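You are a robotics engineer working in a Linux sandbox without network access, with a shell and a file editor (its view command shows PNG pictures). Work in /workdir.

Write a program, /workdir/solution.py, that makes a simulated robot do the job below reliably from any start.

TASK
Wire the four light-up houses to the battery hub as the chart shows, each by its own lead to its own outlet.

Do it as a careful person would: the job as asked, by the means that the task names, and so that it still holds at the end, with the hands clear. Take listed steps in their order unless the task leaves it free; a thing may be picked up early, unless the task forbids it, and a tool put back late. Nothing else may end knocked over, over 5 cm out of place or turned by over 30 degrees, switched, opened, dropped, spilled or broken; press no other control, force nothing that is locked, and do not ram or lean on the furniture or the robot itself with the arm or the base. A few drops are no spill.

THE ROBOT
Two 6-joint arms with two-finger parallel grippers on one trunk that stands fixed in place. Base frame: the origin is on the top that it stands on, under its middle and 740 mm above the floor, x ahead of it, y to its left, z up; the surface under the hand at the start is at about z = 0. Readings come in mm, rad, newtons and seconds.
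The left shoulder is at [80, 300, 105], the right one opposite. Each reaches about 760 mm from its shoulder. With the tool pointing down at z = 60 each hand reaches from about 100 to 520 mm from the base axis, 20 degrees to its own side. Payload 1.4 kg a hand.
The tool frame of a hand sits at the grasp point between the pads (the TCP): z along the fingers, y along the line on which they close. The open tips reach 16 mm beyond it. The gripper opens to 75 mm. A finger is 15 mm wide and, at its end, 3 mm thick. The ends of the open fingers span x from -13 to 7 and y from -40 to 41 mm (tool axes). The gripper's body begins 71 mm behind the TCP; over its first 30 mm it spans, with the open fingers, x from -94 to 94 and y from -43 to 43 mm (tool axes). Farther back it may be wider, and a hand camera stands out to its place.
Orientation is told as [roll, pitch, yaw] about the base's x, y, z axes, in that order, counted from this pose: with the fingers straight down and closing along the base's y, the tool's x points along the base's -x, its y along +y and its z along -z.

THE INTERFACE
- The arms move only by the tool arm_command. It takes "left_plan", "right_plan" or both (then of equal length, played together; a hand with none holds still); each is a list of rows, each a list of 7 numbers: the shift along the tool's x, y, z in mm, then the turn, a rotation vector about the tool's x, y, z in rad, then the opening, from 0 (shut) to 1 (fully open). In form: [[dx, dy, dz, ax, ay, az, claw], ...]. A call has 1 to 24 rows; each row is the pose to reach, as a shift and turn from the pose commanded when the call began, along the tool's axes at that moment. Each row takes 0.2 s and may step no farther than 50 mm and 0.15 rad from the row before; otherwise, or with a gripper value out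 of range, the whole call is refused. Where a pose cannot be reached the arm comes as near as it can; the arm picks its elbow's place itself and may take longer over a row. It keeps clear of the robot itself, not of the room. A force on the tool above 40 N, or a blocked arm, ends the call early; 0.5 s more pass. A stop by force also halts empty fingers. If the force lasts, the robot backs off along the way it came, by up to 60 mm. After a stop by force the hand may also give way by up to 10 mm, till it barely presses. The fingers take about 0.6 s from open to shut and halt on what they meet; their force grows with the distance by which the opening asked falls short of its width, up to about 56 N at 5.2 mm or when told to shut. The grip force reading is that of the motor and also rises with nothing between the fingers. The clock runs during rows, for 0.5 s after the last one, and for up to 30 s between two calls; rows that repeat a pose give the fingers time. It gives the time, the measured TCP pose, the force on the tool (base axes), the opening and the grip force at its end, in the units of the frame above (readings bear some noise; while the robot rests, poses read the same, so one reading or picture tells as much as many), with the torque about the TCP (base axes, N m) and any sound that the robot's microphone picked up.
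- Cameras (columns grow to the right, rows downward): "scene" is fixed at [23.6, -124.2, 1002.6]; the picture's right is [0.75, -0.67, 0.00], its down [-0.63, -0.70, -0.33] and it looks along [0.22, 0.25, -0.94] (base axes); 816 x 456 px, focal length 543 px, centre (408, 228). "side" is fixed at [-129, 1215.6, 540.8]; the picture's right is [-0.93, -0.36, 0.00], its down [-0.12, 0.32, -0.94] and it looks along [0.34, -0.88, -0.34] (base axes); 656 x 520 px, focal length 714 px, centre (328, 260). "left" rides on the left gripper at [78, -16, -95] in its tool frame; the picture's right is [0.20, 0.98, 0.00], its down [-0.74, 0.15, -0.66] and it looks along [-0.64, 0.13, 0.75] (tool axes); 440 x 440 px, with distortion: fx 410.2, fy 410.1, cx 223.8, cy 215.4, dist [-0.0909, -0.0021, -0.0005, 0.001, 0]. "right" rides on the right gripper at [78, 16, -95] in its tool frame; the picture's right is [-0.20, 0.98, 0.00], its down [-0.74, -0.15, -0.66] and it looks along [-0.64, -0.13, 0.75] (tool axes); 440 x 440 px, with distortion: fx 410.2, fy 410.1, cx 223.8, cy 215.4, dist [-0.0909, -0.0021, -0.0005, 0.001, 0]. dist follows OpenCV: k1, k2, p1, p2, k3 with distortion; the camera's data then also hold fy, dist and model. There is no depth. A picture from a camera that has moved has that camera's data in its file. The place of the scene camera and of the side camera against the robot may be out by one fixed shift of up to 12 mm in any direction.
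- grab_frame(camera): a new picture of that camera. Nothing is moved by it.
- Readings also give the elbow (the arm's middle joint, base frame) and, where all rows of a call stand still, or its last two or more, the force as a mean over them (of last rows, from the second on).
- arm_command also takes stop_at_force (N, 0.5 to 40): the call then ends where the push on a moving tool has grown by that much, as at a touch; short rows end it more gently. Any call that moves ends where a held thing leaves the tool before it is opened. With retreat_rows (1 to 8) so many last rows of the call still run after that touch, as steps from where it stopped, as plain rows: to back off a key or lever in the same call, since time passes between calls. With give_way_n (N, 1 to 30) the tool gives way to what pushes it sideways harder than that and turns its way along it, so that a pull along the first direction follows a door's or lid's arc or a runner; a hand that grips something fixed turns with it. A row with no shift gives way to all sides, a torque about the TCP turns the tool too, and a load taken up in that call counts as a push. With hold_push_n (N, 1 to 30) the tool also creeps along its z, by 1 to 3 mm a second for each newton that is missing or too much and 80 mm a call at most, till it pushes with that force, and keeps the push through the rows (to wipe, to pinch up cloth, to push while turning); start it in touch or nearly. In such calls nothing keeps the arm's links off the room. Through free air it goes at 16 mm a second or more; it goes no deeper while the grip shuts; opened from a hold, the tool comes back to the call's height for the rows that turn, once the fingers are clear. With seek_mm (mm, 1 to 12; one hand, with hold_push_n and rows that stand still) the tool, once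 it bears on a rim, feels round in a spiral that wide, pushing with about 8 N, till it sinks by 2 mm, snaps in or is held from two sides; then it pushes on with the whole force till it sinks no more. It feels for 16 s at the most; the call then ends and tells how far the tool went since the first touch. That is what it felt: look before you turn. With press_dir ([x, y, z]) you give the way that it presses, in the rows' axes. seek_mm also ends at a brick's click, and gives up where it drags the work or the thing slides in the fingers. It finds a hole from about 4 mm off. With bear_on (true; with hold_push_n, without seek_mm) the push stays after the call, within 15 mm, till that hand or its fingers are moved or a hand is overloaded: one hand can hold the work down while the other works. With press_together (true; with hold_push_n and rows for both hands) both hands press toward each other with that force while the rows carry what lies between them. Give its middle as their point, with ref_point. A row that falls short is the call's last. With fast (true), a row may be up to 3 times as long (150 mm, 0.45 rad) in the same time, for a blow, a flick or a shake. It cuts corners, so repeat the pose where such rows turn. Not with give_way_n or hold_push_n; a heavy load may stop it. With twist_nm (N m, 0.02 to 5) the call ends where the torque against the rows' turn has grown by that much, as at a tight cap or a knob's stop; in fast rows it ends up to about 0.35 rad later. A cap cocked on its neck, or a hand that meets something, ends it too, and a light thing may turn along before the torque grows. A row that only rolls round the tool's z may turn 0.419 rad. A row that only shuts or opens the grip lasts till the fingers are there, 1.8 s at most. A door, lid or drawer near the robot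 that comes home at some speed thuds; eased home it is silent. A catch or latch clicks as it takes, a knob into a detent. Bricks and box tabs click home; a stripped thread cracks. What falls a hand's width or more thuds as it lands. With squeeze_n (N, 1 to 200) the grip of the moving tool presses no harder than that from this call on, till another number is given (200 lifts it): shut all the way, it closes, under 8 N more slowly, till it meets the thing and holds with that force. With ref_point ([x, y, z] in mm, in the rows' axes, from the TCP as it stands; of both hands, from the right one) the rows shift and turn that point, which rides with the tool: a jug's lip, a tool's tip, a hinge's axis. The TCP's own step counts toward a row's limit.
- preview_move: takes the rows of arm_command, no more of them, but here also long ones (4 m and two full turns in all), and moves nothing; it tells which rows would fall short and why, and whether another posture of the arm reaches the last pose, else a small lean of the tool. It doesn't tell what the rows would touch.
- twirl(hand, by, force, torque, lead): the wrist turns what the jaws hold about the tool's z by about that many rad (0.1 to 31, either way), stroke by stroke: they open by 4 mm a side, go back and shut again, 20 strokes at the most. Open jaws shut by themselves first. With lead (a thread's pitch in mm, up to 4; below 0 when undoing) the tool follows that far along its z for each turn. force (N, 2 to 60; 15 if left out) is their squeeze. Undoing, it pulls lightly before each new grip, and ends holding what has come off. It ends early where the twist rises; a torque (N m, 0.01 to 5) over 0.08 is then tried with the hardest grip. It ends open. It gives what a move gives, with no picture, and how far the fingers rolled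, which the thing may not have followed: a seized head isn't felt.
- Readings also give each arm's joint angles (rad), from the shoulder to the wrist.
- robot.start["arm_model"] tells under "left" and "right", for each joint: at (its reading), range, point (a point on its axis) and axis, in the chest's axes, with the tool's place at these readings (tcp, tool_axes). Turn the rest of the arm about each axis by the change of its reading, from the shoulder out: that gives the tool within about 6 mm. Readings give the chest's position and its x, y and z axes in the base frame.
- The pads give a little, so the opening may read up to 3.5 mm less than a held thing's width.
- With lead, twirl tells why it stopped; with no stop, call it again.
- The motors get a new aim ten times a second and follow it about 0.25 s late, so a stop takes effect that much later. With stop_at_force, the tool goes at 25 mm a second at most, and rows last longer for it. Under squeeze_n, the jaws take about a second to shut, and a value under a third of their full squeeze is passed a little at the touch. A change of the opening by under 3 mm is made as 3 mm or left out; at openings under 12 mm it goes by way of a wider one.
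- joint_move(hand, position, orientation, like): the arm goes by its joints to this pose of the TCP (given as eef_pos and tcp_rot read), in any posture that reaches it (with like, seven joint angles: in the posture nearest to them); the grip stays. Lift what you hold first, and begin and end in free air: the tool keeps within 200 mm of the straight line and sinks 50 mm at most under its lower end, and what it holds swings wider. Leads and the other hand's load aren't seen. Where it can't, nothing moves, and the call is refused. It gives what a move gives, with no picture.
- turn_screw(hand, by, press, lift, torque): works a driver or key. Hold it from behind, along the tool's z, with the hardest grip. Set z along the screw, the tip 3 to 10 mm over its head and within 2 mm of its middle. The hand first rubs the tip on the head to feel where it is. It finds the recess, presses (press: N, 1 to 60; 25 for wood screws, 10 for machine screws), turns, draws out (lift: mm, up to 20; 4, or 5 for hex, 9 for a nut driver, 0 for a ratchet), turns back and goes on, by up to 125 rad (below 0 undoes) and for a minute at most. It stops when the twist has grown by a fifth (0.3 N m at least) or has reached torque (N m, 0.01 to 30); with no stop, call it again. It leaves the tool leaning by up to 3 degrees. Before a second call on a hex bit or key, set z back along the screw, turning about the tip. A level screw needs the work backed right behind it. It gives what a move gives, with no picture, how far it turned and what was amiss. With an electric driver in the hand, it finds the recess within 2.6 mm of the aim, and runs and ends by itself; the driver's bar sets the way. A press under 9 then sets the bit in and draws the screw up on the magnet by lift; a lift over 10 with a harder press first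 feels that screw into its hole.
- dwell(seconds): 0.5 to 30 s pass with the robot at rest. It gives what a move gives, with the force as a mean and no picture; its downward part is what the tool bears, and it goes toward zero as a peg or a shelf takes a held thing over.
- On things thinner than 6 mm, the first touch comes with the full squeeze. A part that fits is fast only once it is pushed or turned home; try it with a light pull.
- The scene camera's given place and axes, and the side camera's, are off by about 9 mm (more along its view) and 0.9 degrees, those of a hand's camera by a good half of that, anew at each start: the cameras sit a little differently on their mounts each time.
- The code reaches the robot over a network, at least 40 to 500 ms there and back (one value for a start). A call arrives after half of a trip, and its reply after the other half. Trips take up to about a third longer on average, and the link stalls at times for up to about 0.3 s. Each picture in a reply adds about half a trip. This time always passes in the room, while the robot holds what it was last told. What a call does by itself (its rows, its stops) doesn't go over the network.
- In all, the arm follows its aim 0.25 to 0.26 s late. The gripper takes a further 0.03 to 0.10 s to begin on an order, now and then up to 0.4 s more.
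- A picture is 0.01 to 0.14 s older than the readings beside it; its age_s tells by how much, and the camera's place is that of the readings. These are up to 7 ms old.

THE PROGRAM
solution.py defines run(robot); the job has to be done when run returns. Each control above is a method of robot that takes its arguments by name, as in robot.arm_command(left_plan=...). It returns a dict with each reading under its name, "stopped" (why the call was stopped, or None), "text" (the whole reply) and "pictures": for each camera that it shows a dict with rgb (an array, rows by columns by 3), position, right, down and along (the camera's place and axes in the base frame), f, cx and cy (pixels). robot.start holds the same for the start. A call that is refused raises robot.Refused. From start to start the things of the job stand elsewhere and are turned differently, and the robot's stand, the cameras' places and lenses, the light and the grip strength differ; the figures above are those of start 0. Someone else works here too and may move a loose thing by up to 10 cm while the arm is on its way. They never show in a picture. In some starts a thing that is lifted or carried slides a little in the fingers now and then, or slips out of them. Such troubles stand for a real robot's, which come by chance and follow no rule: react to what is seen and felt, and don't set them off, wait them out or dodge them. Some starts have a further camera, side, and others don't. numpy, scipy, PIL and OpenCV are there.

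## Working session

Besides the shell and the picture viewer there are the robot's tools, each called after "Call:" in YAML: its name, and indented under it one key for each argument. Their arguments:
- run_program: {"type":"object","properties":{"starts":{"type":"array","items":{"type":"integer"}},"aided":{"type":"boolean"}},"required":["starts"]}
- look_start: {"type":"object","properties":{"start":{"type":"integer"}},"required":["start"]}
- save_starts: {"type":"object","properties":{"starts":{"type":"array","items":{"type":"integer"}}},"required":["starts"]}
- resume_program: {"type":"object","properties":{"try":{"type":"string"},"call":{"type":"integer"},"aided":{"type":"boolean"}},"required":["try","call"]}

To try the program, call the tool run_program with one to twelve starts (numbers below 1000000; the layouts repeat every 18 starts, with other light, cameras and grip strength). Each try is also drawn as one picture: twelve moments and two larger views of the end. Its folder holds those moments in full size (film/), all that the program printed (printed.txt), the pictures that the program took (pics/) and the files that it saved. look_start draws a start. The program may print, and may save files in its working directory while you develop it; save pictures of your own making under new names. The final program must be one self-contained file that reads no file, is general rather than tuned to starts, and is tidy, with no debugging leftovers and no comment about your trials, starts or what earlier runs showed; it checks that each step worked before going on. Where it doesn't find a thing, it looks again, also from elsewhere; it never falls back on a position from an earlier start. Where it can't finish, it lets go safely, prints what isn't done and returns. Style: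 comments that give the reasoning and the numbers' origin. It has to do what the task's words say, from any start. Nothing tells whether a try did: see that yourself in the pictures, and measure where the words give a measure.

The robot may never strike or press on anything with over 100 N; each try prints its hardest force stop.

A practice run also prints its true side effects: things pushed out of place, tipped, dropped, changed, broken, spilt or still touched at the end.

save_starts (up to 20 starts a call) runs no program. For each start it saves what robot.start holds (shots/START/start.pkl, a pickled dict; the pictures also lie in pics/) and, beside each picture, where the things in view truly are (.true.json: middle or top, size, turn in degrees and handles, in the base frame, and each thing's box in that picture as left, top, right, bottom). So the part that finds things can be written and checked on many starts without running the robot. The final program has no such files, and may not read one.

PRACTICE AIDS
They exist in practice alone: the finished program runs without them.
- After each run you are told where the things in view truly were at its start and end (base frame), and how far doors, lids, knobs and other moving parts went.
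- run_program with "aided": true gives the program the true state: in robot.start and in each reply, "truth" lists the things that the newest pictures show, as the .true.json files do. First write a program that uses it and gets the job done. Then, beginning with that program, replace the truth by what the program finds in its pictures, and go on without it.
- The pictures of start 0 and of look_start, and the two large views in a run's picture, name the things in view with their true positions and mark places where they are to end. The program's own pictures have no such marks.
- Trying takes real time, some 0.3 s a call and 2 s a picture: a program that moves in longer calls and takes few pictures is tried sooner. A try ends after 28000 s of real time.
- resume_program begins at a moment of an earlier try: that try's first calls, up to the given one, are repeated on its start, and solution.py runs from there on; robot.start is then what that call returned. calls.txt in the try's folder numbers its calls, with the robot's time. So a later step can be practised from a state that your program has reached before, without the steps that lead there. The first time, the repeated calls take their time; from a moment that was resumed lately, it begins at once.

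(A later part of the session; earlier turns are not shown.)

```bash
cd /workdir && sed -n 168,420p parts/h_job.py
```

```text
                if any(norm(place.p - a.kin.base) < 460 and all(
                        self.room_for(a, PLAIN_GRIP, place @ Pose(R=rot(Z * turn)), but) > 8 for turn in (-0.35, 0.35))
                        for a in takers):
                    return place
                if makeshift is None and colour != self.lead and self.room_for(arm, PLAIN_GRIP, place, but) > 15:
                    makeshift, limit = place, cost + 0.7
        return makeshift

    def choose(self, plugs):
        """Of one lead's plugs the one to take next, the hand, the grip and the socket;
        no socket if the plug is to be laid down again."""
        options, room = [], self.room
        if self.colour == self.lead and self.tries < 6:      # others are better drawn out by their cords first
            free = [p for p in plugs if not p.covered and not room.overhung(p.pose.p, 40)]
        else:
            free = [p for p in plugs if not p.covered] or plugs
        for plug, arm, grip in itertools.product(free, self.hands.arms, GRIPS):
            clearance = self.room_for(arm, grip, plug.pose, plug)
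            if clearance < -1:
                continue
            # A stretched arm is the less exact.
            cost = (grip.cost + 0.5 * max(0, 5 - clearance) + max(0, norm(plug.pose.p - arm.kin.base) - 460) / 40
                    + room.before_row(plug.pose.p) / 150 + 0.2 * (arm is not self.hands.busy)
                    + 2 * self.whim() + 2.5 * self.failed_before(arm, grip.on(plug.pose)))
            options.append((cost + 3, plug, arm, grip, None))
            for socket in self.sockets_for(arm, plug.colour) if grip.plugs_in and plug.colour == self.lead else []:
                # The lead's other plug should neither end up under this one nor be dragged along.
                apart = np.array([norm((socket.seat.at(-X * 15) - p.pose.p)[:2]) for p in plugs if p is not plug])
                upset = sum(4 * ramp(apart, 55, 25) + 2 * ramp(apart, 280, 440))
                far = norm(socket.seat.p - plug.pose.p) / 400 + norm(socket.seat.p - arm.kin.base) / 200
                options.append((cost + far - 2 + upset, plug, arm, grip, socket))
        for _, plug, arm, grip, socket in cheapest_first(options)[:25 if self.colour == self.lead else 8]:
            if socket or self.resting_place(arm, grip.held, plug.pose, plug):
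                log("CHOOSE", plug.colour, plug.pose.p.round(), round(np.degrees(plug.pose.heading)), arm.side, grip.name, socket and socket.name, round(_, 1))
                return plug, arm, grip, socket
        log("NOTE no grip", [(p.pose.p.round(), round(np.degrees(p.pose.heading))) for p in plugs])
        return None

    def whim(self):
        """A chance cost that grows with the vain tries, so that they are not just repeated."""
        return max(0, self.tries - 2) * self.chance.random()

    def failed_before(self, arm, pose):
        """How many grips much like this one have come to nothing."""
        return sum(np.exp(-(norm(pose.p - other.p) / 20) ** 2 - (norm(rotvec(pose.R @ other.R.T)) / 0.4) ** 2)
                   for hand, other in self.failures if hand is arm)

    @contextlib.contextmanager
    def trying(self, arm, pose):
        try:
            yield
        except Trouble:
            self.failures.append((arm, pose))
            raise

    # ---- handling

    def close_on(self, arm, grip, pose, locate, but=None, landing=0, leeway=5, squeeze=200):
        """From over a plug or a cord, goes down round it by sight and shuts the fingers.
        If they land off a plug's middle, they comb along it from there. Gives its pose."""
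        def go(up, along, opening, enough):
            nonlocal pose
            for _ in range(4):
                if self.hands.clearance(arm, opening, but)(grip.on(pose, up, along)) < -4:
                    raise Trouble(f"there is no room for the fingers by the {self.colour} plug")
                goal = grip.on(pose, up, along)
                arm.move(goal, 60, opening)
                held_back = norm((goal.p - arm.pose.p)[:2]) > 5
                seen = locate(arm.look(), pose)
                # One fit is 2 mm off along the view, so fits are blended unless the thing has moved.
                pose = pose.toward(seen, 0.6 if norm(seen.p - pose.p) < 6 else 1)
                miss = pose.R.T @ (grip.on(pose, up, along).p - arm.pose.p)
                log("   down", up, along, "miss", miss.round(1), np.degrees(rotvec(pose.R.T @ grip.on(pose).R @ arm.pose.R.T @ pose.R)).round(1))
                if (abs(miss) < enough).all():
                    return
                up += 1.2 * held_back       # a fingertip that rubs on the table holds the soft wrist back
            if miss[2] < -leeway or abs(miss[0]) > enough[0] + leeway:
                raise Trouble(f"the fingers do not get down by the {self.colour} lead")
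            if miss[2] < -2.5:      # they rest on something, and are not to scrape over it
                arm.move(arm.pose, learn=False)

        # Still above the plug, the fingers are centred, lest one come down on it.
        go(19, landing, max(grip.opening, 26), [4, max(1.5, (grip.opening - 22) / 4), 4])
        if landing:
            go(0, landing, grip.opening, [4, 3, 1.5])
        go(0, 0, grip.opening, [2, 3.5, 1.4])
        arm.fingers(0, squeeze_n=squeeze)
        return pose

    def take_hold(self, arm, grip, pose):
        """Sees how the plug that lay at this pose sits between the shut fingers."""
        self.held = Pose((arm.pose.inv() @ pose).p * [1, 0, 1], grip.held.R)
        self.check_hold(arm, arm.look(), True)

    def pick(self, arm, plug, grip):
        """Takes a plug up from the table, with no other lead hanging on it."""
        def locate(view, pose):
            fit = fit_plug(view, plug.colour, pose)
            if fit.rating < 0.7:
                fit = max([fit] + [f for f in find_plugs(view, plug.colour) if norm(f.pose.p - pose.p) < 15
                                   and abs(wrap(f.pose.heading - pose.heading)) < 1], key=lambda f: f.rating)
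            log("     fit", fit.pose.p.round(1), round(np.degrees(fit.pose.heading)), round(float(fit.rating), 2), fit.count)
            if fit.count < 25:      # the fingers hide it
                return pose
            if fit.rating < 0.4:
                raise Trouble(f"the {plug.colour} plug is no longer where it was")
            return unrolled(fit.pose)

        over = grip.over(plug.pose)
        wide = self.hands.clearance(arm, 75, plug)(over) > 5        # open fingers hide less
        with self.trying(arm, grip.on(plug.pose)):
            self.hands.travel(arm, over, 75 if wide else max(grip.opening, 26), plug)
        view = arm.look()
        self.last_seen = plug.pose
        if plug not in self.room.note(view):
            self.room.drop(plug)
            raise Trouble(f"the {plug.colour} plug is no longer where it was")
        if self.room_for(arm, grip, plug.pose, plug) < -3:
            raise Trouble(f"the {plug.colour} plug needs another grip")
        if not plug.covered and own_lead_near(view, plug.colour, plug.pose):
            plug.covered = True
            raise Trouble(f"the {plug.colour} lead lies over its own plug")
        self.room.drop(plug)
        clearance = self.hands.clearance(arm, grip.opening)

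        def within_reach(pose):
            return clearance(pose) > -1 and arm.kin.solve(pose, arm.q)[1] > 0.1

        # The fingertips cover 20 mm of the plug's length; they land where no cord crosses.
        cords = crossings(view, plug.colour, plug.pose)
        landing = min((at for at in (0, -5, 5, -10, 10, -15, 15, -20)
                       if at == 0 or within_reach(grip.on(plug.pose, 0, at))),
                      key=lambda at: ramp(abs(cords - at), 12, 6).sum() + abs(at) / 15 + self.whim())
        log("NOTE cords", cords, "landing", landing, when=len(cords))
        with self.trying(arm, grip.on(plug.pose)):
            # A hard squeeze may wedge a rolled plug against the table, so it is lifted off that first.
            pose = self.close_on(arm, grip, plug.pose, locate, landing=landing, squeeze=15)
            self.room.stirred()
            log("   gentle", arm.width)
            # Its cord's twist may hold it up on an edge. The pads then stick on its corners, 19 mm apart;
            # leaning one way or the other, they meet its faces.
            for leaning in (Grip(grip.tilt, grip.turned, lean, 26, 4) for lean in (0.45, -0.45)):
                if arm.width > 17.5 and within_reach(leaning.on(pose)) and within_reach(leaning.on(pose, 19)):
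                    arm.fingers(30)
                    arm.shift(Z * 16, 60)
                    pose = self.close_on(arm, leaning, pose, locate, landing=landing, squeeze=15)
                    log("NOTE leaned", leaning.name, arm.width)
            held = arm.pose.inv() @ pose
            arm.shift(Z * 6, 40, False)
            arm.fingers(0, squeeze_n=200)
            self.take_hold(arm, grip, arm.pose @ held)
            if self.held.inv().at([2, 0, 16])[2] > PLUG_HALF - 1.5:     # the fingertips' middle
                raise Trouble(f"the {plug.colour} plug is held by its upper edge only")
        # Drawn back first, it comes out from under a cord or a seated plug.
        low, ahead = arm.pose, pose.R[:, 0] * [1, 1, 0]
        beneath = plug.covered or (cords > landing).any() or self.room.overhung(pose.p, 55)
        if beneath and within_reach(low.moved(-35 * ahead)):
            low = low.moved(-35 * ahead)
            arm.move(low, 80)
        arm.shift(Z * 50, 120)
        hanging = self.check_carried(arm)
        if hanging & (set(COLOURS) if self.colour == self.lead else self.room.anchored()):
            # Carried along, that cord would be drawn taut round the fingers. It hangs
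            # behind them, so the plug is slid on over the table to leave it there.
            ahead *= grip.facing.R[0, 0]
            onward = list(itertools.takewhile(within_reach, (low.moved(far * ahead) for far in range(30, 81, 10))))
            log("NOTE hanging", hanging, len(onward))
            if onward:
                arm.move(low, 80, learn=False)
                arm.move(onward[-1], 60, learn=False)
                arm.shift(Z * 50, 120)
                hanging = self.check_carried(arm)
        # When all else has failed, it may yet slide off on the way.
        if hanging & self.room.anchored() and self.tries < 7:
            raise Trouble(f"another cord hangs on the {self.colour} plug")

    def check_carried(self, arm):
        """Makes sure of the hold, and gives the leads that hang on the plug."""
        view = arm.look()
        self.check_hold(arm, view, True)
        return hanging_cords(view, self.colour, view.tool @ self.held)

    def let_go(self, arm, opening=31):
        """Takes the strain off, opens just wide enough to clear a neighbour, and rises."""
        with contextlib.suppress(Trouble):
            arm.move(arm.pose, learn=False)
        self.held = None
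        arm.fingers(opening, squeeze_n=200)
        ahead = arm.pose.R[:, 2] * [1, 1, 0]
        arm.shift(Z * 48 - 35 * ahead, 100)

    def lay_down(self, arm):
        """The cord may drag the lead's other plug to the chosen spot, so the hand looks
        first, and feels whether the plug gets down to the table."""
        taken = []
        for _ in range(2):
            place = self.resting_place(arm, self.held, self.last_seen, None, taken)
            if place is None:
                break
            log("  lay at", place.p, round(np.degrees(place.heading)))
            goal = place @ self.held.inv()
            # Coming in pin first leaves the cord trailing straight behind.
            above = goal.moved(Z * 40 - 25 * place.R[:, 0])
            self.hands.travel(arm, above)
            view = arm.look()
            self.room.note(view.hiding([(view.tool @ self.held).at(part) for part in (PLUG_BODY, PLUG_BOOT)], 8))
            taken.append(place)
            if all(norm(p.pose.p - place.p) > 32 for p in self.room.plugs):
                arm.move(goal.moved(Z * 8), 70, learn=False)
                arm.move(goal.moved(Z * 0.5), 15, learn=False)      # the table may be met a few mm early
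                log("  laid high by", (arm.pose.p - goal.p).round(1))
                # A cord under it keeps it 4 mm up, a plug 15.
                if arm.pose.p[2] < goal.p[2] + 10:
                    self.let_go(arm)
                    self.room.plugs.append(Plug(self.colour, place))
                    self.room.note(arm.look())
                    return
                arm.move(above, 100)
            log("NOTE spot taken")
        raise Trouble(f"there is no place to lay the {self.colour} plug")

    def cord_paths(self):
        """Poses along the lead's cord, toward a plug that cannot be made out or taken: followed
        from that plug, else from the other end, else from wherever the cord was seen."""
        room, colour = self.room, self.lead
        boot = level(-X * (PIN_TIP + 8), np.pi)
        plugs = [p.pose for p in room.loose(colour)][::1 if self.tries % 2 else -1]
        for pose in [] if room.missing(colour) else plugs:
            yield follow_cord(self.hands, room, colour, pose @ boot, 200)[::-1]
        for pose in [s.seat for s in room.sockets if s.colour == colour and s.filled] + plugs:
            yield follow_cord(self.hands, room, colour, pose @ boot, CORD_LENGTH)
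        cord = room.cells[(room.cords[colour] > 0.8) & (room.before_row(room.cells) > 60)]
        for point in self.chance.permutation(cord)[:2]:
            yield follow_cord(self.hands, room, colour, Pose(point), CORD_LENGTH, np.pi)

    def choose_pinch(self, path):
        """Where to pinch a cord near the end of this path, where to draw it, the hand and the grip."""
        room, colour = self.room, self.lead
        spots, options = room.open_spots(), []
        covered = room.exposure(self.order[:self.order.index(colour)], spots)
        for back, pose in list(enumerate(path[::-1]))[4:34:2]:
            # About 110 mm at a time, out of the wired leads' bows, and away from the plug so that it follows.
            costs = (abs(distances(spots, pose.p) - 110) / 20 + 2 * covered
                     - (distances(spots, path[-1].p) - norm(pose.p - path[-1].p)) / 30)
            for socket in room.sockets:
                if socket.colour == colour and socket.filled:       # the rest of the cord has to stay slack
                    costs += 99 * (distances(spots, socket.seat.p) > CORD_LENGTH - 100 - back * CORD_STEP)
            cost = back / 10 + sum(room.crowding(c, pose.p[None])[0] * (1 if c == colour else 3) for c in COLOURS)
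            options += [(cost + costs[k] + self.whim(), pose, spots[k]) for k in costs.argsort()[:6] if costs[k] < 50]
        for (_, pose, spot), grip, arm in itertools.product(cheapest_first(options), CORD_GRIPS, self.hands.arms):
            if (self.failed_before(arm, grip.on(pose)) < 0.3 and self.room_for(arm, grip, pose) > 4
                    and self.room_for(arm, grip, Pose(spot + Z * 15, pose.R)) > 4):
                return pose, spot, arm, grip
```

```bash
cd /workdir && cat parts/a_head.py parts/f_room.py
```

```text
"""Wires the four light-up houses to the battery hub as the chart shows.

The hands' cameras do all the seeing: the hand and the things show in one picture,
so the arms' errors drop out where it matters.

1. Survey: find the hub and the houses, learn the arms' errors from them, and read
   from the chart which house takes which lead and which outlet.
2. Lead by lead: move other plugs from where its cord will lie, then take each of its
   plugs, line the pin up by sight, feel it in and push it home. A plug that lies
   awkwardly is laid down anew, or drawn into the open by its cord.
3. Look at all eight sockets once more, push again what is not home, and park.

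Each step checks its result. One that fails raises Trouble; the hand then lays down
what it holds, and the next step is chosen afresh from what is seen.

Lengths are in mm, angles in rad, forces in N; places are in the base frame
unless a comment says otherwise.
"""
import contextlib
import copy
import functools
import itertools

import cv2
import numpy as np
from scipy.ndimage import gaussian_filter1d
from scipy.spatial.transform import Rotation

# ---------------------------------------------------------------- geometry

X, Y, Z = np.eye(3)
TOOL_DOWN = np.diag([-1.0, 1.0, -1.0])      # tool axes at roll = pitch = yaw = 0


def rot(vector):
    return cv2.Rodrigues(np.asarray(vector, float))[0]


def rotvec(matrix):
    return Rotation.from_matrix(matrix).as_rotvec()


def norm(vector):
    return float(np.linalg.norm(vector))


def distances(points, point):
    return np.linalg.norm(points - point, axis=-1)


def wrap(angle):
    return (angle + np.pi) % (2 * np.pi) - np.pi


def cheapest_first(options):
    """Options are tuples that begin with a cost."""
    return sorted(options, key=lambda option: option[0])


class Pose:
    """A place p and axes R (columns); a @ b chains two poses."""

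    def __init__(self, p=(0, 0, 0), R=None):
        self.p = np.array(p, float)
        self.R = np.eye(3) if R is None else np.array(R, float)

    def __matmul__(self, other):
        return Pose(self.p + self.R @ other.p, self.R @ other.R)

    def inv(self):
        return Pose(-self.R.T @ self.p, self.R.T)

    def at(self, points):
        return np.asarray(points, float) @ self.R.T + self.p

    def moved(self, shift):
        return Pose(self.p + shift, self.R)

    def toward(self, other, part):
        return Pose(self.p + part * (other.p - self.p),
                    rot(part * rotvec(other.R @ self.R.T)) @ self.R)

    @property
    def heading(self):
        return float(np.arctan2(self.R[1, 0], self.R[0, 0]))


def level(p, heading):
    return Pose(p, rot(Z * heading))


# ---------------------------------------------------------------- what is known of the table

class Fixture:
    """The hub or a house."""

    def __init__(self, shape):
        self.shape, self.pose, self.weight = shape, None, 0
        self.front = np.zeros((0, 3))       # colours seen on a house's front

    def blocks(self):
        if self.shape is hub_shape:
            return [(self.pose, (0, -HUB_HALF, 0), (HUB_DEPTH, HUB_HALF, FIXTURE_TOP))]
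        return [(self.pose, (0, -PLINTH_HALF, 0), (PLINTH_DEPTH, PLINTH_HALF, FIXTURE_TOP)),
                (self.pose, (FRONT_X, -FRONT_HALF, 0), (PLINTH_DEPTH, FRONT_HALF, EAVES_Z)),
                (self.pose, (FRONT_X, -FRONT_HALF / 2, 0), (PLINTH_DEPTH, FRONT_HALF / 2, RIDGE_Z))]


class Socket:
    """An outlet of the hub or a house's inlet, with the colour of the lead that belongs in it."""

    def __init__(self, name, fixture, place, colour):
        self.name, self.fixture, self.colour = name, fixture, colour
        self.home = Pose(place - X * PLUG_FRONT)        # a seated plug, in the fixture's frame
        self.filled = False     # a plug sticks in it
        self.depth = 0.0        # how far its pin is in
        self.checked = False    # seen so since the hands last moved a lead
        self.pushes = 0

    @property
    def shallow(self):
        """The last look, from above, is good to 0.8 mm, and better than those in between.
        A pinched cord keeps a plug 1.5 mm out."""
        needed = PIN_LENGTH - (0.9 if self.pushes < 2 else 1.2) if self.checked else PIN_HOME
        return self.filled and self.depth < needed

    @property
    def seat(self):
        return self.fixture.pose @ self.home


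class Plug:
    """A plug that lies loose; sureness tells how clearly its two ends were told apart."""

    def __init__(self, colour, pose, sureness=0.2):
        self.colour, self.pose, self.sureness = colour, pose, sureness
        self.covered = False        # by its own lead

    def update(self, fit):
        if self.pose.R[:, 0] @ fit.pose.R[:, 0] > -0.5:
            self.pose, self.sureness = fit.pose, max(self.sureness, fit.sureness)
        elif fit.sureness >= self.sureness:
            self.pose, self.sureness = fit.pose, fit.sureness
        else:
            self.pose, self.sureness = fit.reverse, self.sureness - fit.sureness


class Room:
    """The fixtures and their sockets, the loose plugs, and a map of each lead's cord."""
    # The arms' bases, the pole of the scene camera between them, and the bases' feet:
    # the room that preview_move keeps clear round them.
    STAND = [(Pose([60, y, 0]), (-60, -60, 0), (60, 60, 170)) for y in (-300, 300)] + [
        (Pose(), (-60, -50, 0), (45, 50, 900))]
    FEET = [(Pose([60, y, 0]), (-60, -60, 0), (45, 60, 65)) for y in (-245, 245)]

    def __init__(self):
        self.hub, self.houses, self.sockets, self.plugs = None, [], [], []
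        self.span = (-np.inf, np.inf)       # the stretch of table, in y, that the job takes up
        self.cells = np.array(list(itertools.product(range(100, 481, 5), range(-800, 801, 5), [3])), float)
        self.cords = {colour: np.zeros(len(self.cells)) for colour in COLOURS}

    @property
    def fixtures(self):
        return self.houses + [self.hub] * (self.hub is not None)

    def open_sockets(self, colour):
        return [s for s in self.sockets if s.colour == colour and not s.filled]

    def anchored(self):
        return {s.colour for s in self.sockets if s.filled}

    def missing(self, colour):
        return len(self.loose(colour)) < len(self.open_sockets(colour))

    def loose(self, colour):
        return [p for p in self.plugs if p.colour == colour]

    def exposure(self, colours, points):
        """From 0 to 1: how surely one of these leads, once wired, covers these points.
        Its cord springs into a bow before its sockets: half an ellipse, give or take 45 mm."""
        inside = np.full(len(points), -np.inf)
        for colour in colours:
            a, b = (s.seat.at(-X * PIN_TIP) for s in self.sockets if s.colour == colour)
            depth = np.sqrt(max(2 * (CORD_LENGTH / np.pi) ** 2 - norm(b - a) ** 2 / 4, 0))
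            angle = np.linspace(0, np.pi, 20)
            bow = (a + b) / 2 + np.outer(np.cos(angle), b - a) / 2 - np.outer(np.sin(angle), X * depth)
            outline = np.float32(np.vstack([bow, a + 99 * X, b + 99 * X])[:, :2])
            depths = [cv2.pointPolygonTest(outline, tuple(p[:2]), True) for p in np.array(points).tolist()]
            inside = np.maximum(inside, depths)
        return ramp(inside, -65, -25)

    def open_spots(self):
        """A grid of places for a plug in the open, between the row and the robot."""
        spots = self.cells[(self.cells[:, :2] % 20 == 0).all(axis=1)] * [1, 1, 0] + Z * PLUG_HALF
        spots = spots[abs(self.before_row(spots) - 165) < 90]
        spots = spots[(spots[:, 1] > self.span[0] + 70) & (spots[:, 1] < self.span[1] - 70)]
        for pose, _, _ in self.STAND:
            spots = spots[distances(spots, pose.p) > 170]
        return spots

    def crowding(self, colour, points):
        """How much of this lead's cord was last seen round each point: 1 for a cord through it."""
        cord = self.cells[self.cords[colour] > 0.5]
        return np.exp(-(distances(points[:, None], cord) / 25) ** 2).sum(axis=1) / 12

    def parking(self, colour, start, earlier):
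        """Free spots to which a plug may be moved from this pose, and what speaks against
        each: the bows of the leads that are wired earlier, the way there, and its cord
        being drawn over other plugs or shoved among the things beyond the row's ends."""
        middle, half, spots = np.mean(self.span), np.ptp(self.span) / 2, self.open_spots()
        for socket in self.sockets:
            if socket.filled and socket.colour == colour:
                spots = spots[distances(spots, socket.seat.p) < 0.7 * CORD_LENGTH]
        fold = -start.R[:, 0] * CORD_LENGTH / 2
        cords = np.linspace(spots, start.p + fold, 12)
        costs = (8 * self.exposure(earlier, spots) + distances(spots, start.p) / 100
                 + np.maximum(abs(spots[:, 1] + fold[1] - middle) - half, 0) / 50)
        for other in self.plugs:
            if norm(other.pose.p - start.p) > 10:
                apart, harm = distances(cords, other.pose.p), 0.4 if other.colour == colour else 1.2
                costs += 20 * (apart[0] < 45) + harm * ramp(apart.min(axis=0), 50, 25)
        return spots, costs

    def lead_order(self, colours):
        """Loose plugs have to make way for each lead's bow. Gives the order with the least of that."""
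        wired = [c for c in COLOURS if c not in colours]

        @functools.cache
        def effort(colour, earlier):
            return sum(self.exposure(earlier, [p.pose.p])[0]
                       * (1 + self.parking(colour, p.pose, [*wired, *earlier])[1].min(initial=9))
                       for p in self.loose(colour))

        costs = {order: sum(effort(c, frozenset(order[:k])) for k, c in enumerate(order))
                 for order in itertools.permutations(colours)}
        log("NOTE orders", [(''.join(c[0] for c in o), round(float(costs[o]), 1)) for o in sorted(costs, key=costs.get)[:4]])
        return list(min(costs, key=costs.get))

    def overhung(self, point, reach):
        return any(s.filled and norm((s.seat.p - point)[:2]) < reach for s in self.sockets)

    def drop(self, plug):
        self.plugs = [p for p in self.plugs if p is not plug]

    def forget(self, colour):
        self.plugs = [p for p in self.plugs if p.colour != colour]

    def stirred(self):
        """A lead is being moved, and it may drag others along."""
        for socket in self.sockets:
            socket.checked = False
        for plug in self.plugs:
            plug.covered = False

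    def before_row(self, points):
        """How far these points lie before the faces with the sockets."""
        faces = np.array(sorted((f.pose.p for f in self.fixtures), key=lambda p: p[1]))
        return np.interp(points[..., 1], faces[:, 1], faces[:, 0]) - points[..., 0]

    def obstacles(self, but=None):
        """A function that gives points' distances from all that a hand must not meet."""
        blocks = self.STAND + self.FEET + [b for f in self.fixtures for b in f.blocks()]
        plugs = [p.pose for p in self.plugs if p is not but]
        plugs += [s.seat for s in self.sockets if s.filled and s is not but]
        blocks += [(pose, -half, half) for pose in plugs
                   for half in np.array([(PLUG_FRONT, PLUG_HALF, PLUG_HALF), (PIN_TIP, 3, 3)])]
        if np.isfinite(self.span).all():
            # Other things stand beyond the row's ends, none higher than a house's eaves.
            blocks += [(Pose(Y * self.span[0]), (120, -900, 0), (900, 0, EAVES_Z)),
                       (Pose(Y * self.span[1]), (120, 0, 0), (900, 900, EAVES_Z)),
                       (self.hub.pose, (110, -900, 0), (300, 900, 400))]       # the chart and the wall
        low, high = (np.array([b[k] for b in blocks], float) for k in (1, 2))
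        axes = np.array([b[0].R for b in blocks])
        centres = np.array([b[0].at(c) for b, c in zip(blocks, (low + high) / 2)])

        def gaps(points):
            out = abs((points - centres[:, None]) @ axes) - (high - low)[:, None] / 2
            return (np.linalg.norm(np.maximum(out, 0), axis=2) + np.minimum(out.max(axis=2), 0)).min(axis=0)
        return gaps

    @staticmethod
    def plain(view, points):
        """Would a plug that lay at these points show whole and large enough?"""
        points = np.atleast_2d(points)
        near = (points - view.pose.p) @ view.pose.R[:, 2] < view.f[0] / 1.1
        return near & view.sees(points[:, None] + box((-20, -20, 0), (20, 20, 0))[::2]).all(axis=1) & view.sees(points)

    def note(self, view):
        """Brings the loose plugs and the cords up to date from a picture, and
        gives the plugs that it shows."""
        shown = []
        depth = (self.cells - view.pose.p) @ view.pose.R[:, 2]
        seen = view.sees(self.cells) & (depth > 50) & (depth < 400) & (self.before_row(self.cells) > 15)
        uv = view.project(self.cells[seen])
        for colour in COLOURS:
            if seen.any():
                self.cords[colour][seen] = sample(cv2.dilate(view.strands(colour), np.ones((5, 5))), uv)
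            wanted = len(self.open_sockets(colour)) if self.sockets else 2
            old, new = self.loose(colour), []
            found = find_plugs(view, colour, [p.pose for p in old]) if wanted else []
            found = sorted((f for f in found if self.may_be_loose(view, f, colour)), key=lambda f: -f.rating)[:wanted]
            for fit in found:
                plug = min(old, key=lambda p: norm(p.pose.p - fit.pose.p), default=None)
                if plug is not None and norm(plug.pose.p - fit.pose.p) < 20:
                    old.remove(plug)
                    plug.update(fit)
                else:
                    plug = Plug(colour, fit.pose, fit.sureness)
                new.append(plug)
            shown += new
            # If that makes too many, the one nearest to a newcomer is where that has come from.
            old.sort(key=lambda p: -min([norm(p.pose.p - f.pose.p) for f in found] or [0]))
            new += [p for p in old if not self.plain(view, p.pose.p)[0]]
            self.plugs = [p for p in self.plugs if p.colour != colour] + new[:wanted]
            log("   note", colour, [(f.pose.p.round(), round(np.degrees(f.pose.heading)), round(float(f.rating), 2), f.count) for f in found], when=found)
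        return shown

    def may_be_loose(self, view, fit, colour):
        """Whole plugs rate over 0.8, bits of white things up to 0.7. Less will do
        where a plug is known to lie, as a cord may cover some of it."""
        place = fit.pose.p
        known = any(norm(p.pose.p - place) < 15 for p in self.loose(colour))
        return (fit.rating > (0.72 if colour == "white" and not known else 0.6) and fit.count > 30
                and self.before_row(place) > 0 and self.span[0] - 60 < place[1] < self.span[1] + 60
                and not any(norm(view.project(s.seat.p) - view.project(place)) < 10 * view.scale(s.seat.p)
                            for s in self.sockets if s.filled and s.colour == colour))


# ---------------------------------------------------------------- getting about

class Hands:
    """Both arms; one works while the other waits out of its way."""
    TRAVEL_Z = 85       # a held plug clears the plinths, and has not far to fall

    def __init__(self, robot, room):
        self.room, self.arms = room, [Arm(robot, side) for side in ("left", "right")]
        self.calibration = Calibration(self.arms)
        self.busy = None

    def clearance(self, arm, opening, but=None):
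        """A function that gives a pose's clearance; the hand may come to rest turned
        by two degrees about its fingertips."""
        points, gaps = hand_points(arm.mount, opening), self.room.obstacles(but)
        doubt = 0.035 * distances(points, Z * 16)
        return lambda pose: float((gaps(pose.at(points)) - doubt).min())

    def way(self, arm, goal, opening, but=None):
        """The stops on the shortest clear way to a pose, or None."""
        clearance = self.clearance(arm, max(opening, arm.width), but)
        needed = min(8, clearance(arm.pose), clearance(goal)) - 2
        lowest = self.TRAVEL_Z if norm((goal.p - arm.pose.p)[:2]) > 60 else 0

        def by_ways(pose):
            shifts = {(dx, 0, max(0, z - pose.p[2])) for dx in (0, -70, 70) for z in (lowest, 135, 185)}
            poses = [p for p in map(pose.moved, sorted(shifts)) if arm.kin.solve(p)[1] > 0.02]
            if sum(p.p[2] > 130 for p in poses) < 3:        # at the edge of its reach, it has to turn or draw in
                high = pose.moved(Z * max(0, 135 - pose.p[2]))
                drawn_in = high.moved(90 * arm.kin.homeward(high.p))
                poses = (poses or [pose]) + [arm.kin.eased(high), arm.kin.eased(drawn_in)]
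            return poses

        def clear(stops):
            q = arm.q
            for a, b in zip([arm.pose] + stops, stops):
                try:
                    route = arm.kin.route(a, q, b, 200)
                except Trouble:
                    return False
                q = route[-1]
                if any(clearance(arm.kin.forward(step)[0]) < needed for step in route):
                    return False
            return True

        middle = [[], [hand_pose(arm.kin.base + [270, 0, 150], 0, 0.3)]]
        ways = [[a] * (norm(a.p - arm.pose.p) > 5) + m + [b] * (norm(b.p - goal.p) > 5) + [goal]
                for a, m, b in itertools.product(by_ways(arm.pose), middle, by_ways(goal))]
        ways.sort(key=lambda stops: sum(norm(a.p - b.p) + 10 for a, b in zip([arm.pose] + stops, stops)))
        return next((stops for stops in ways[:60] if clear(stops)), None)

    def travel(self, arm, goal, opening=None, but=None):
        """Takes a hand to a pose, first parking the other."""
        if self.busy not in (None, arm):
            self.park(self.busy)
        opening = arm.opening if opening is None else opening
        stops = self.way(arm, goal, opening, but)
        if stops is None:
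            raise Trouble(f"no clear way for the {arm.side} hand")
        self.busy = arm
        for stop in stops:
            if opening == 0 and arm.width > 5:
                arm.carry(stop)
            else:
                arm.move(stop, opening=opening)
        log("  travel", arm.side, len(stops), "legs to", goal.p.round(), "miss", (arm.pose.p - goal.p).round(1))

    @staticmethod
    def waiting(arm):
        """High over its own side of the table."""
        out = np.sign(arm.kin.base[1])
        return hand_pose(arm.kin.base + [190, 170 * out, 200], 0.7 * out, 0.35)

    def uncorner(self, arm):
        """Between the stand and the ends of its reach a hand may have no way on. Up and
        homeward lies only the robot itself, which the arm keeps clear of."""
        for _ in range(3):
            if self.way(arm, self.waiting(arm), arm.opening):
                return
            log("NOTE cornered", arm.side, arm.pose.p.round(), arm.q)
            arm.shift(Z * 25 + 50 * arm.kin.homeward(arm.pose.p), 100)

    def park(self, arm):
        self.uncorner(arm)
        self.travel(arm, self.waiting(arm))
        self.busy = None

    def look_at(self, point, distance=250, tilts=(0.15, 0.3, 0.0, 0.45, -0.2, -0.4), heading=None, turn=0.0,
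                above=0.33, opening=75, arms=None):
        """A view with this point above the picture's middle (by that tangent), where
        the fingers don't hide it; along the heading if there is one, else along the arm."""
        options, asides = [], np.arange(-6, 7) / 4 if heading is None else np.arange(-3, 4) / 4
        for arm, (rank, tilt), aside, farther in itertools.product(
                arms or self.arms, enumerate(tilts), asides, (0, -40, 80)):
            axes = hand_pose(point, turn + aside + (arm.kin.bearing(point) if heading is None else heading), tilt).R
            ray = arm.eye.R @ [0, -above, 1] / np.hypot(above, 1)
            pose = Pose(point - axes @ (arm.eye.p + (distance + farther) * ray), axes)
            cost = 0.4 * rank + abs(aside) * (1 if heading is None else 3) + 1.2 * (arm is not self.busy)
            options.append((cost + abs(farther) / 10, arm, pose))
        clearances, vain = {arm: self.clearance(arm, opening) for arm in self.arms}, 0
        for _, arm, pose in cheapest_first(options):
            if clearances[arm](pose) > 10 and arm.kin.solve(pose)[1] > 0.05 and self.way(arm, pose, opening):
                try:
                    self.travel(arm, pose, opening)
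                    return arm.look()
                except Trouble as trouble:
                    print("setback on the way to a look:", trouble)
                    log("SETBACK in look", trouble)
                    vain += 1
                    if vain == 3:
                        break
        return None
```

```bash
cd /workdir && cat dev/build.py && python3 dev/build.py && wc -l solution.py && grep -n "log(\|DEBUG\|truth\|open(\|pickle\|import " solution.py; python3 dev/lint.py x; python3 -c "
import ast,sys
ast.parse(open('solution.py').read()); print('ok')"
```

```text
import glob,sys,re
s=''.join(open(f).read() for f in sorted(glob.glob('/workdir/parts/*.py')))
if len(sys.argv)==1: s=''.join(l for l in s.splitlines(True) if not re.match(r'\s*log\(',l) and '# DEBUG' not in l)
for f in sys.argv[1:]: s+='\n\n'+open(f).read()
open('/workdir/solution.py','w').write(s.rstrip()+'\n')
compile(s,'solution.py','exec')
2260 solution.py
19:import contextlib
20:import copy
21:import functools
22:import itertools
24:import cv2
25:import numpy as np
26:from scipy.ndimage import gaussian_filter1d
27:from scipy.spatial.transform import Rotation
124:        log = np.log(cv2.GaussianBlur(self.rgb, (0, 0), 0.8) + 4)
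373:        grey = cv2.GaussianBlur(np.log(view.rgb @ np.float32([0.6, 0.3, 0.1]) + 25), (0, 0), 1.3)
attr never read set()
2260 lines; >120: 0 max 120
ok
```

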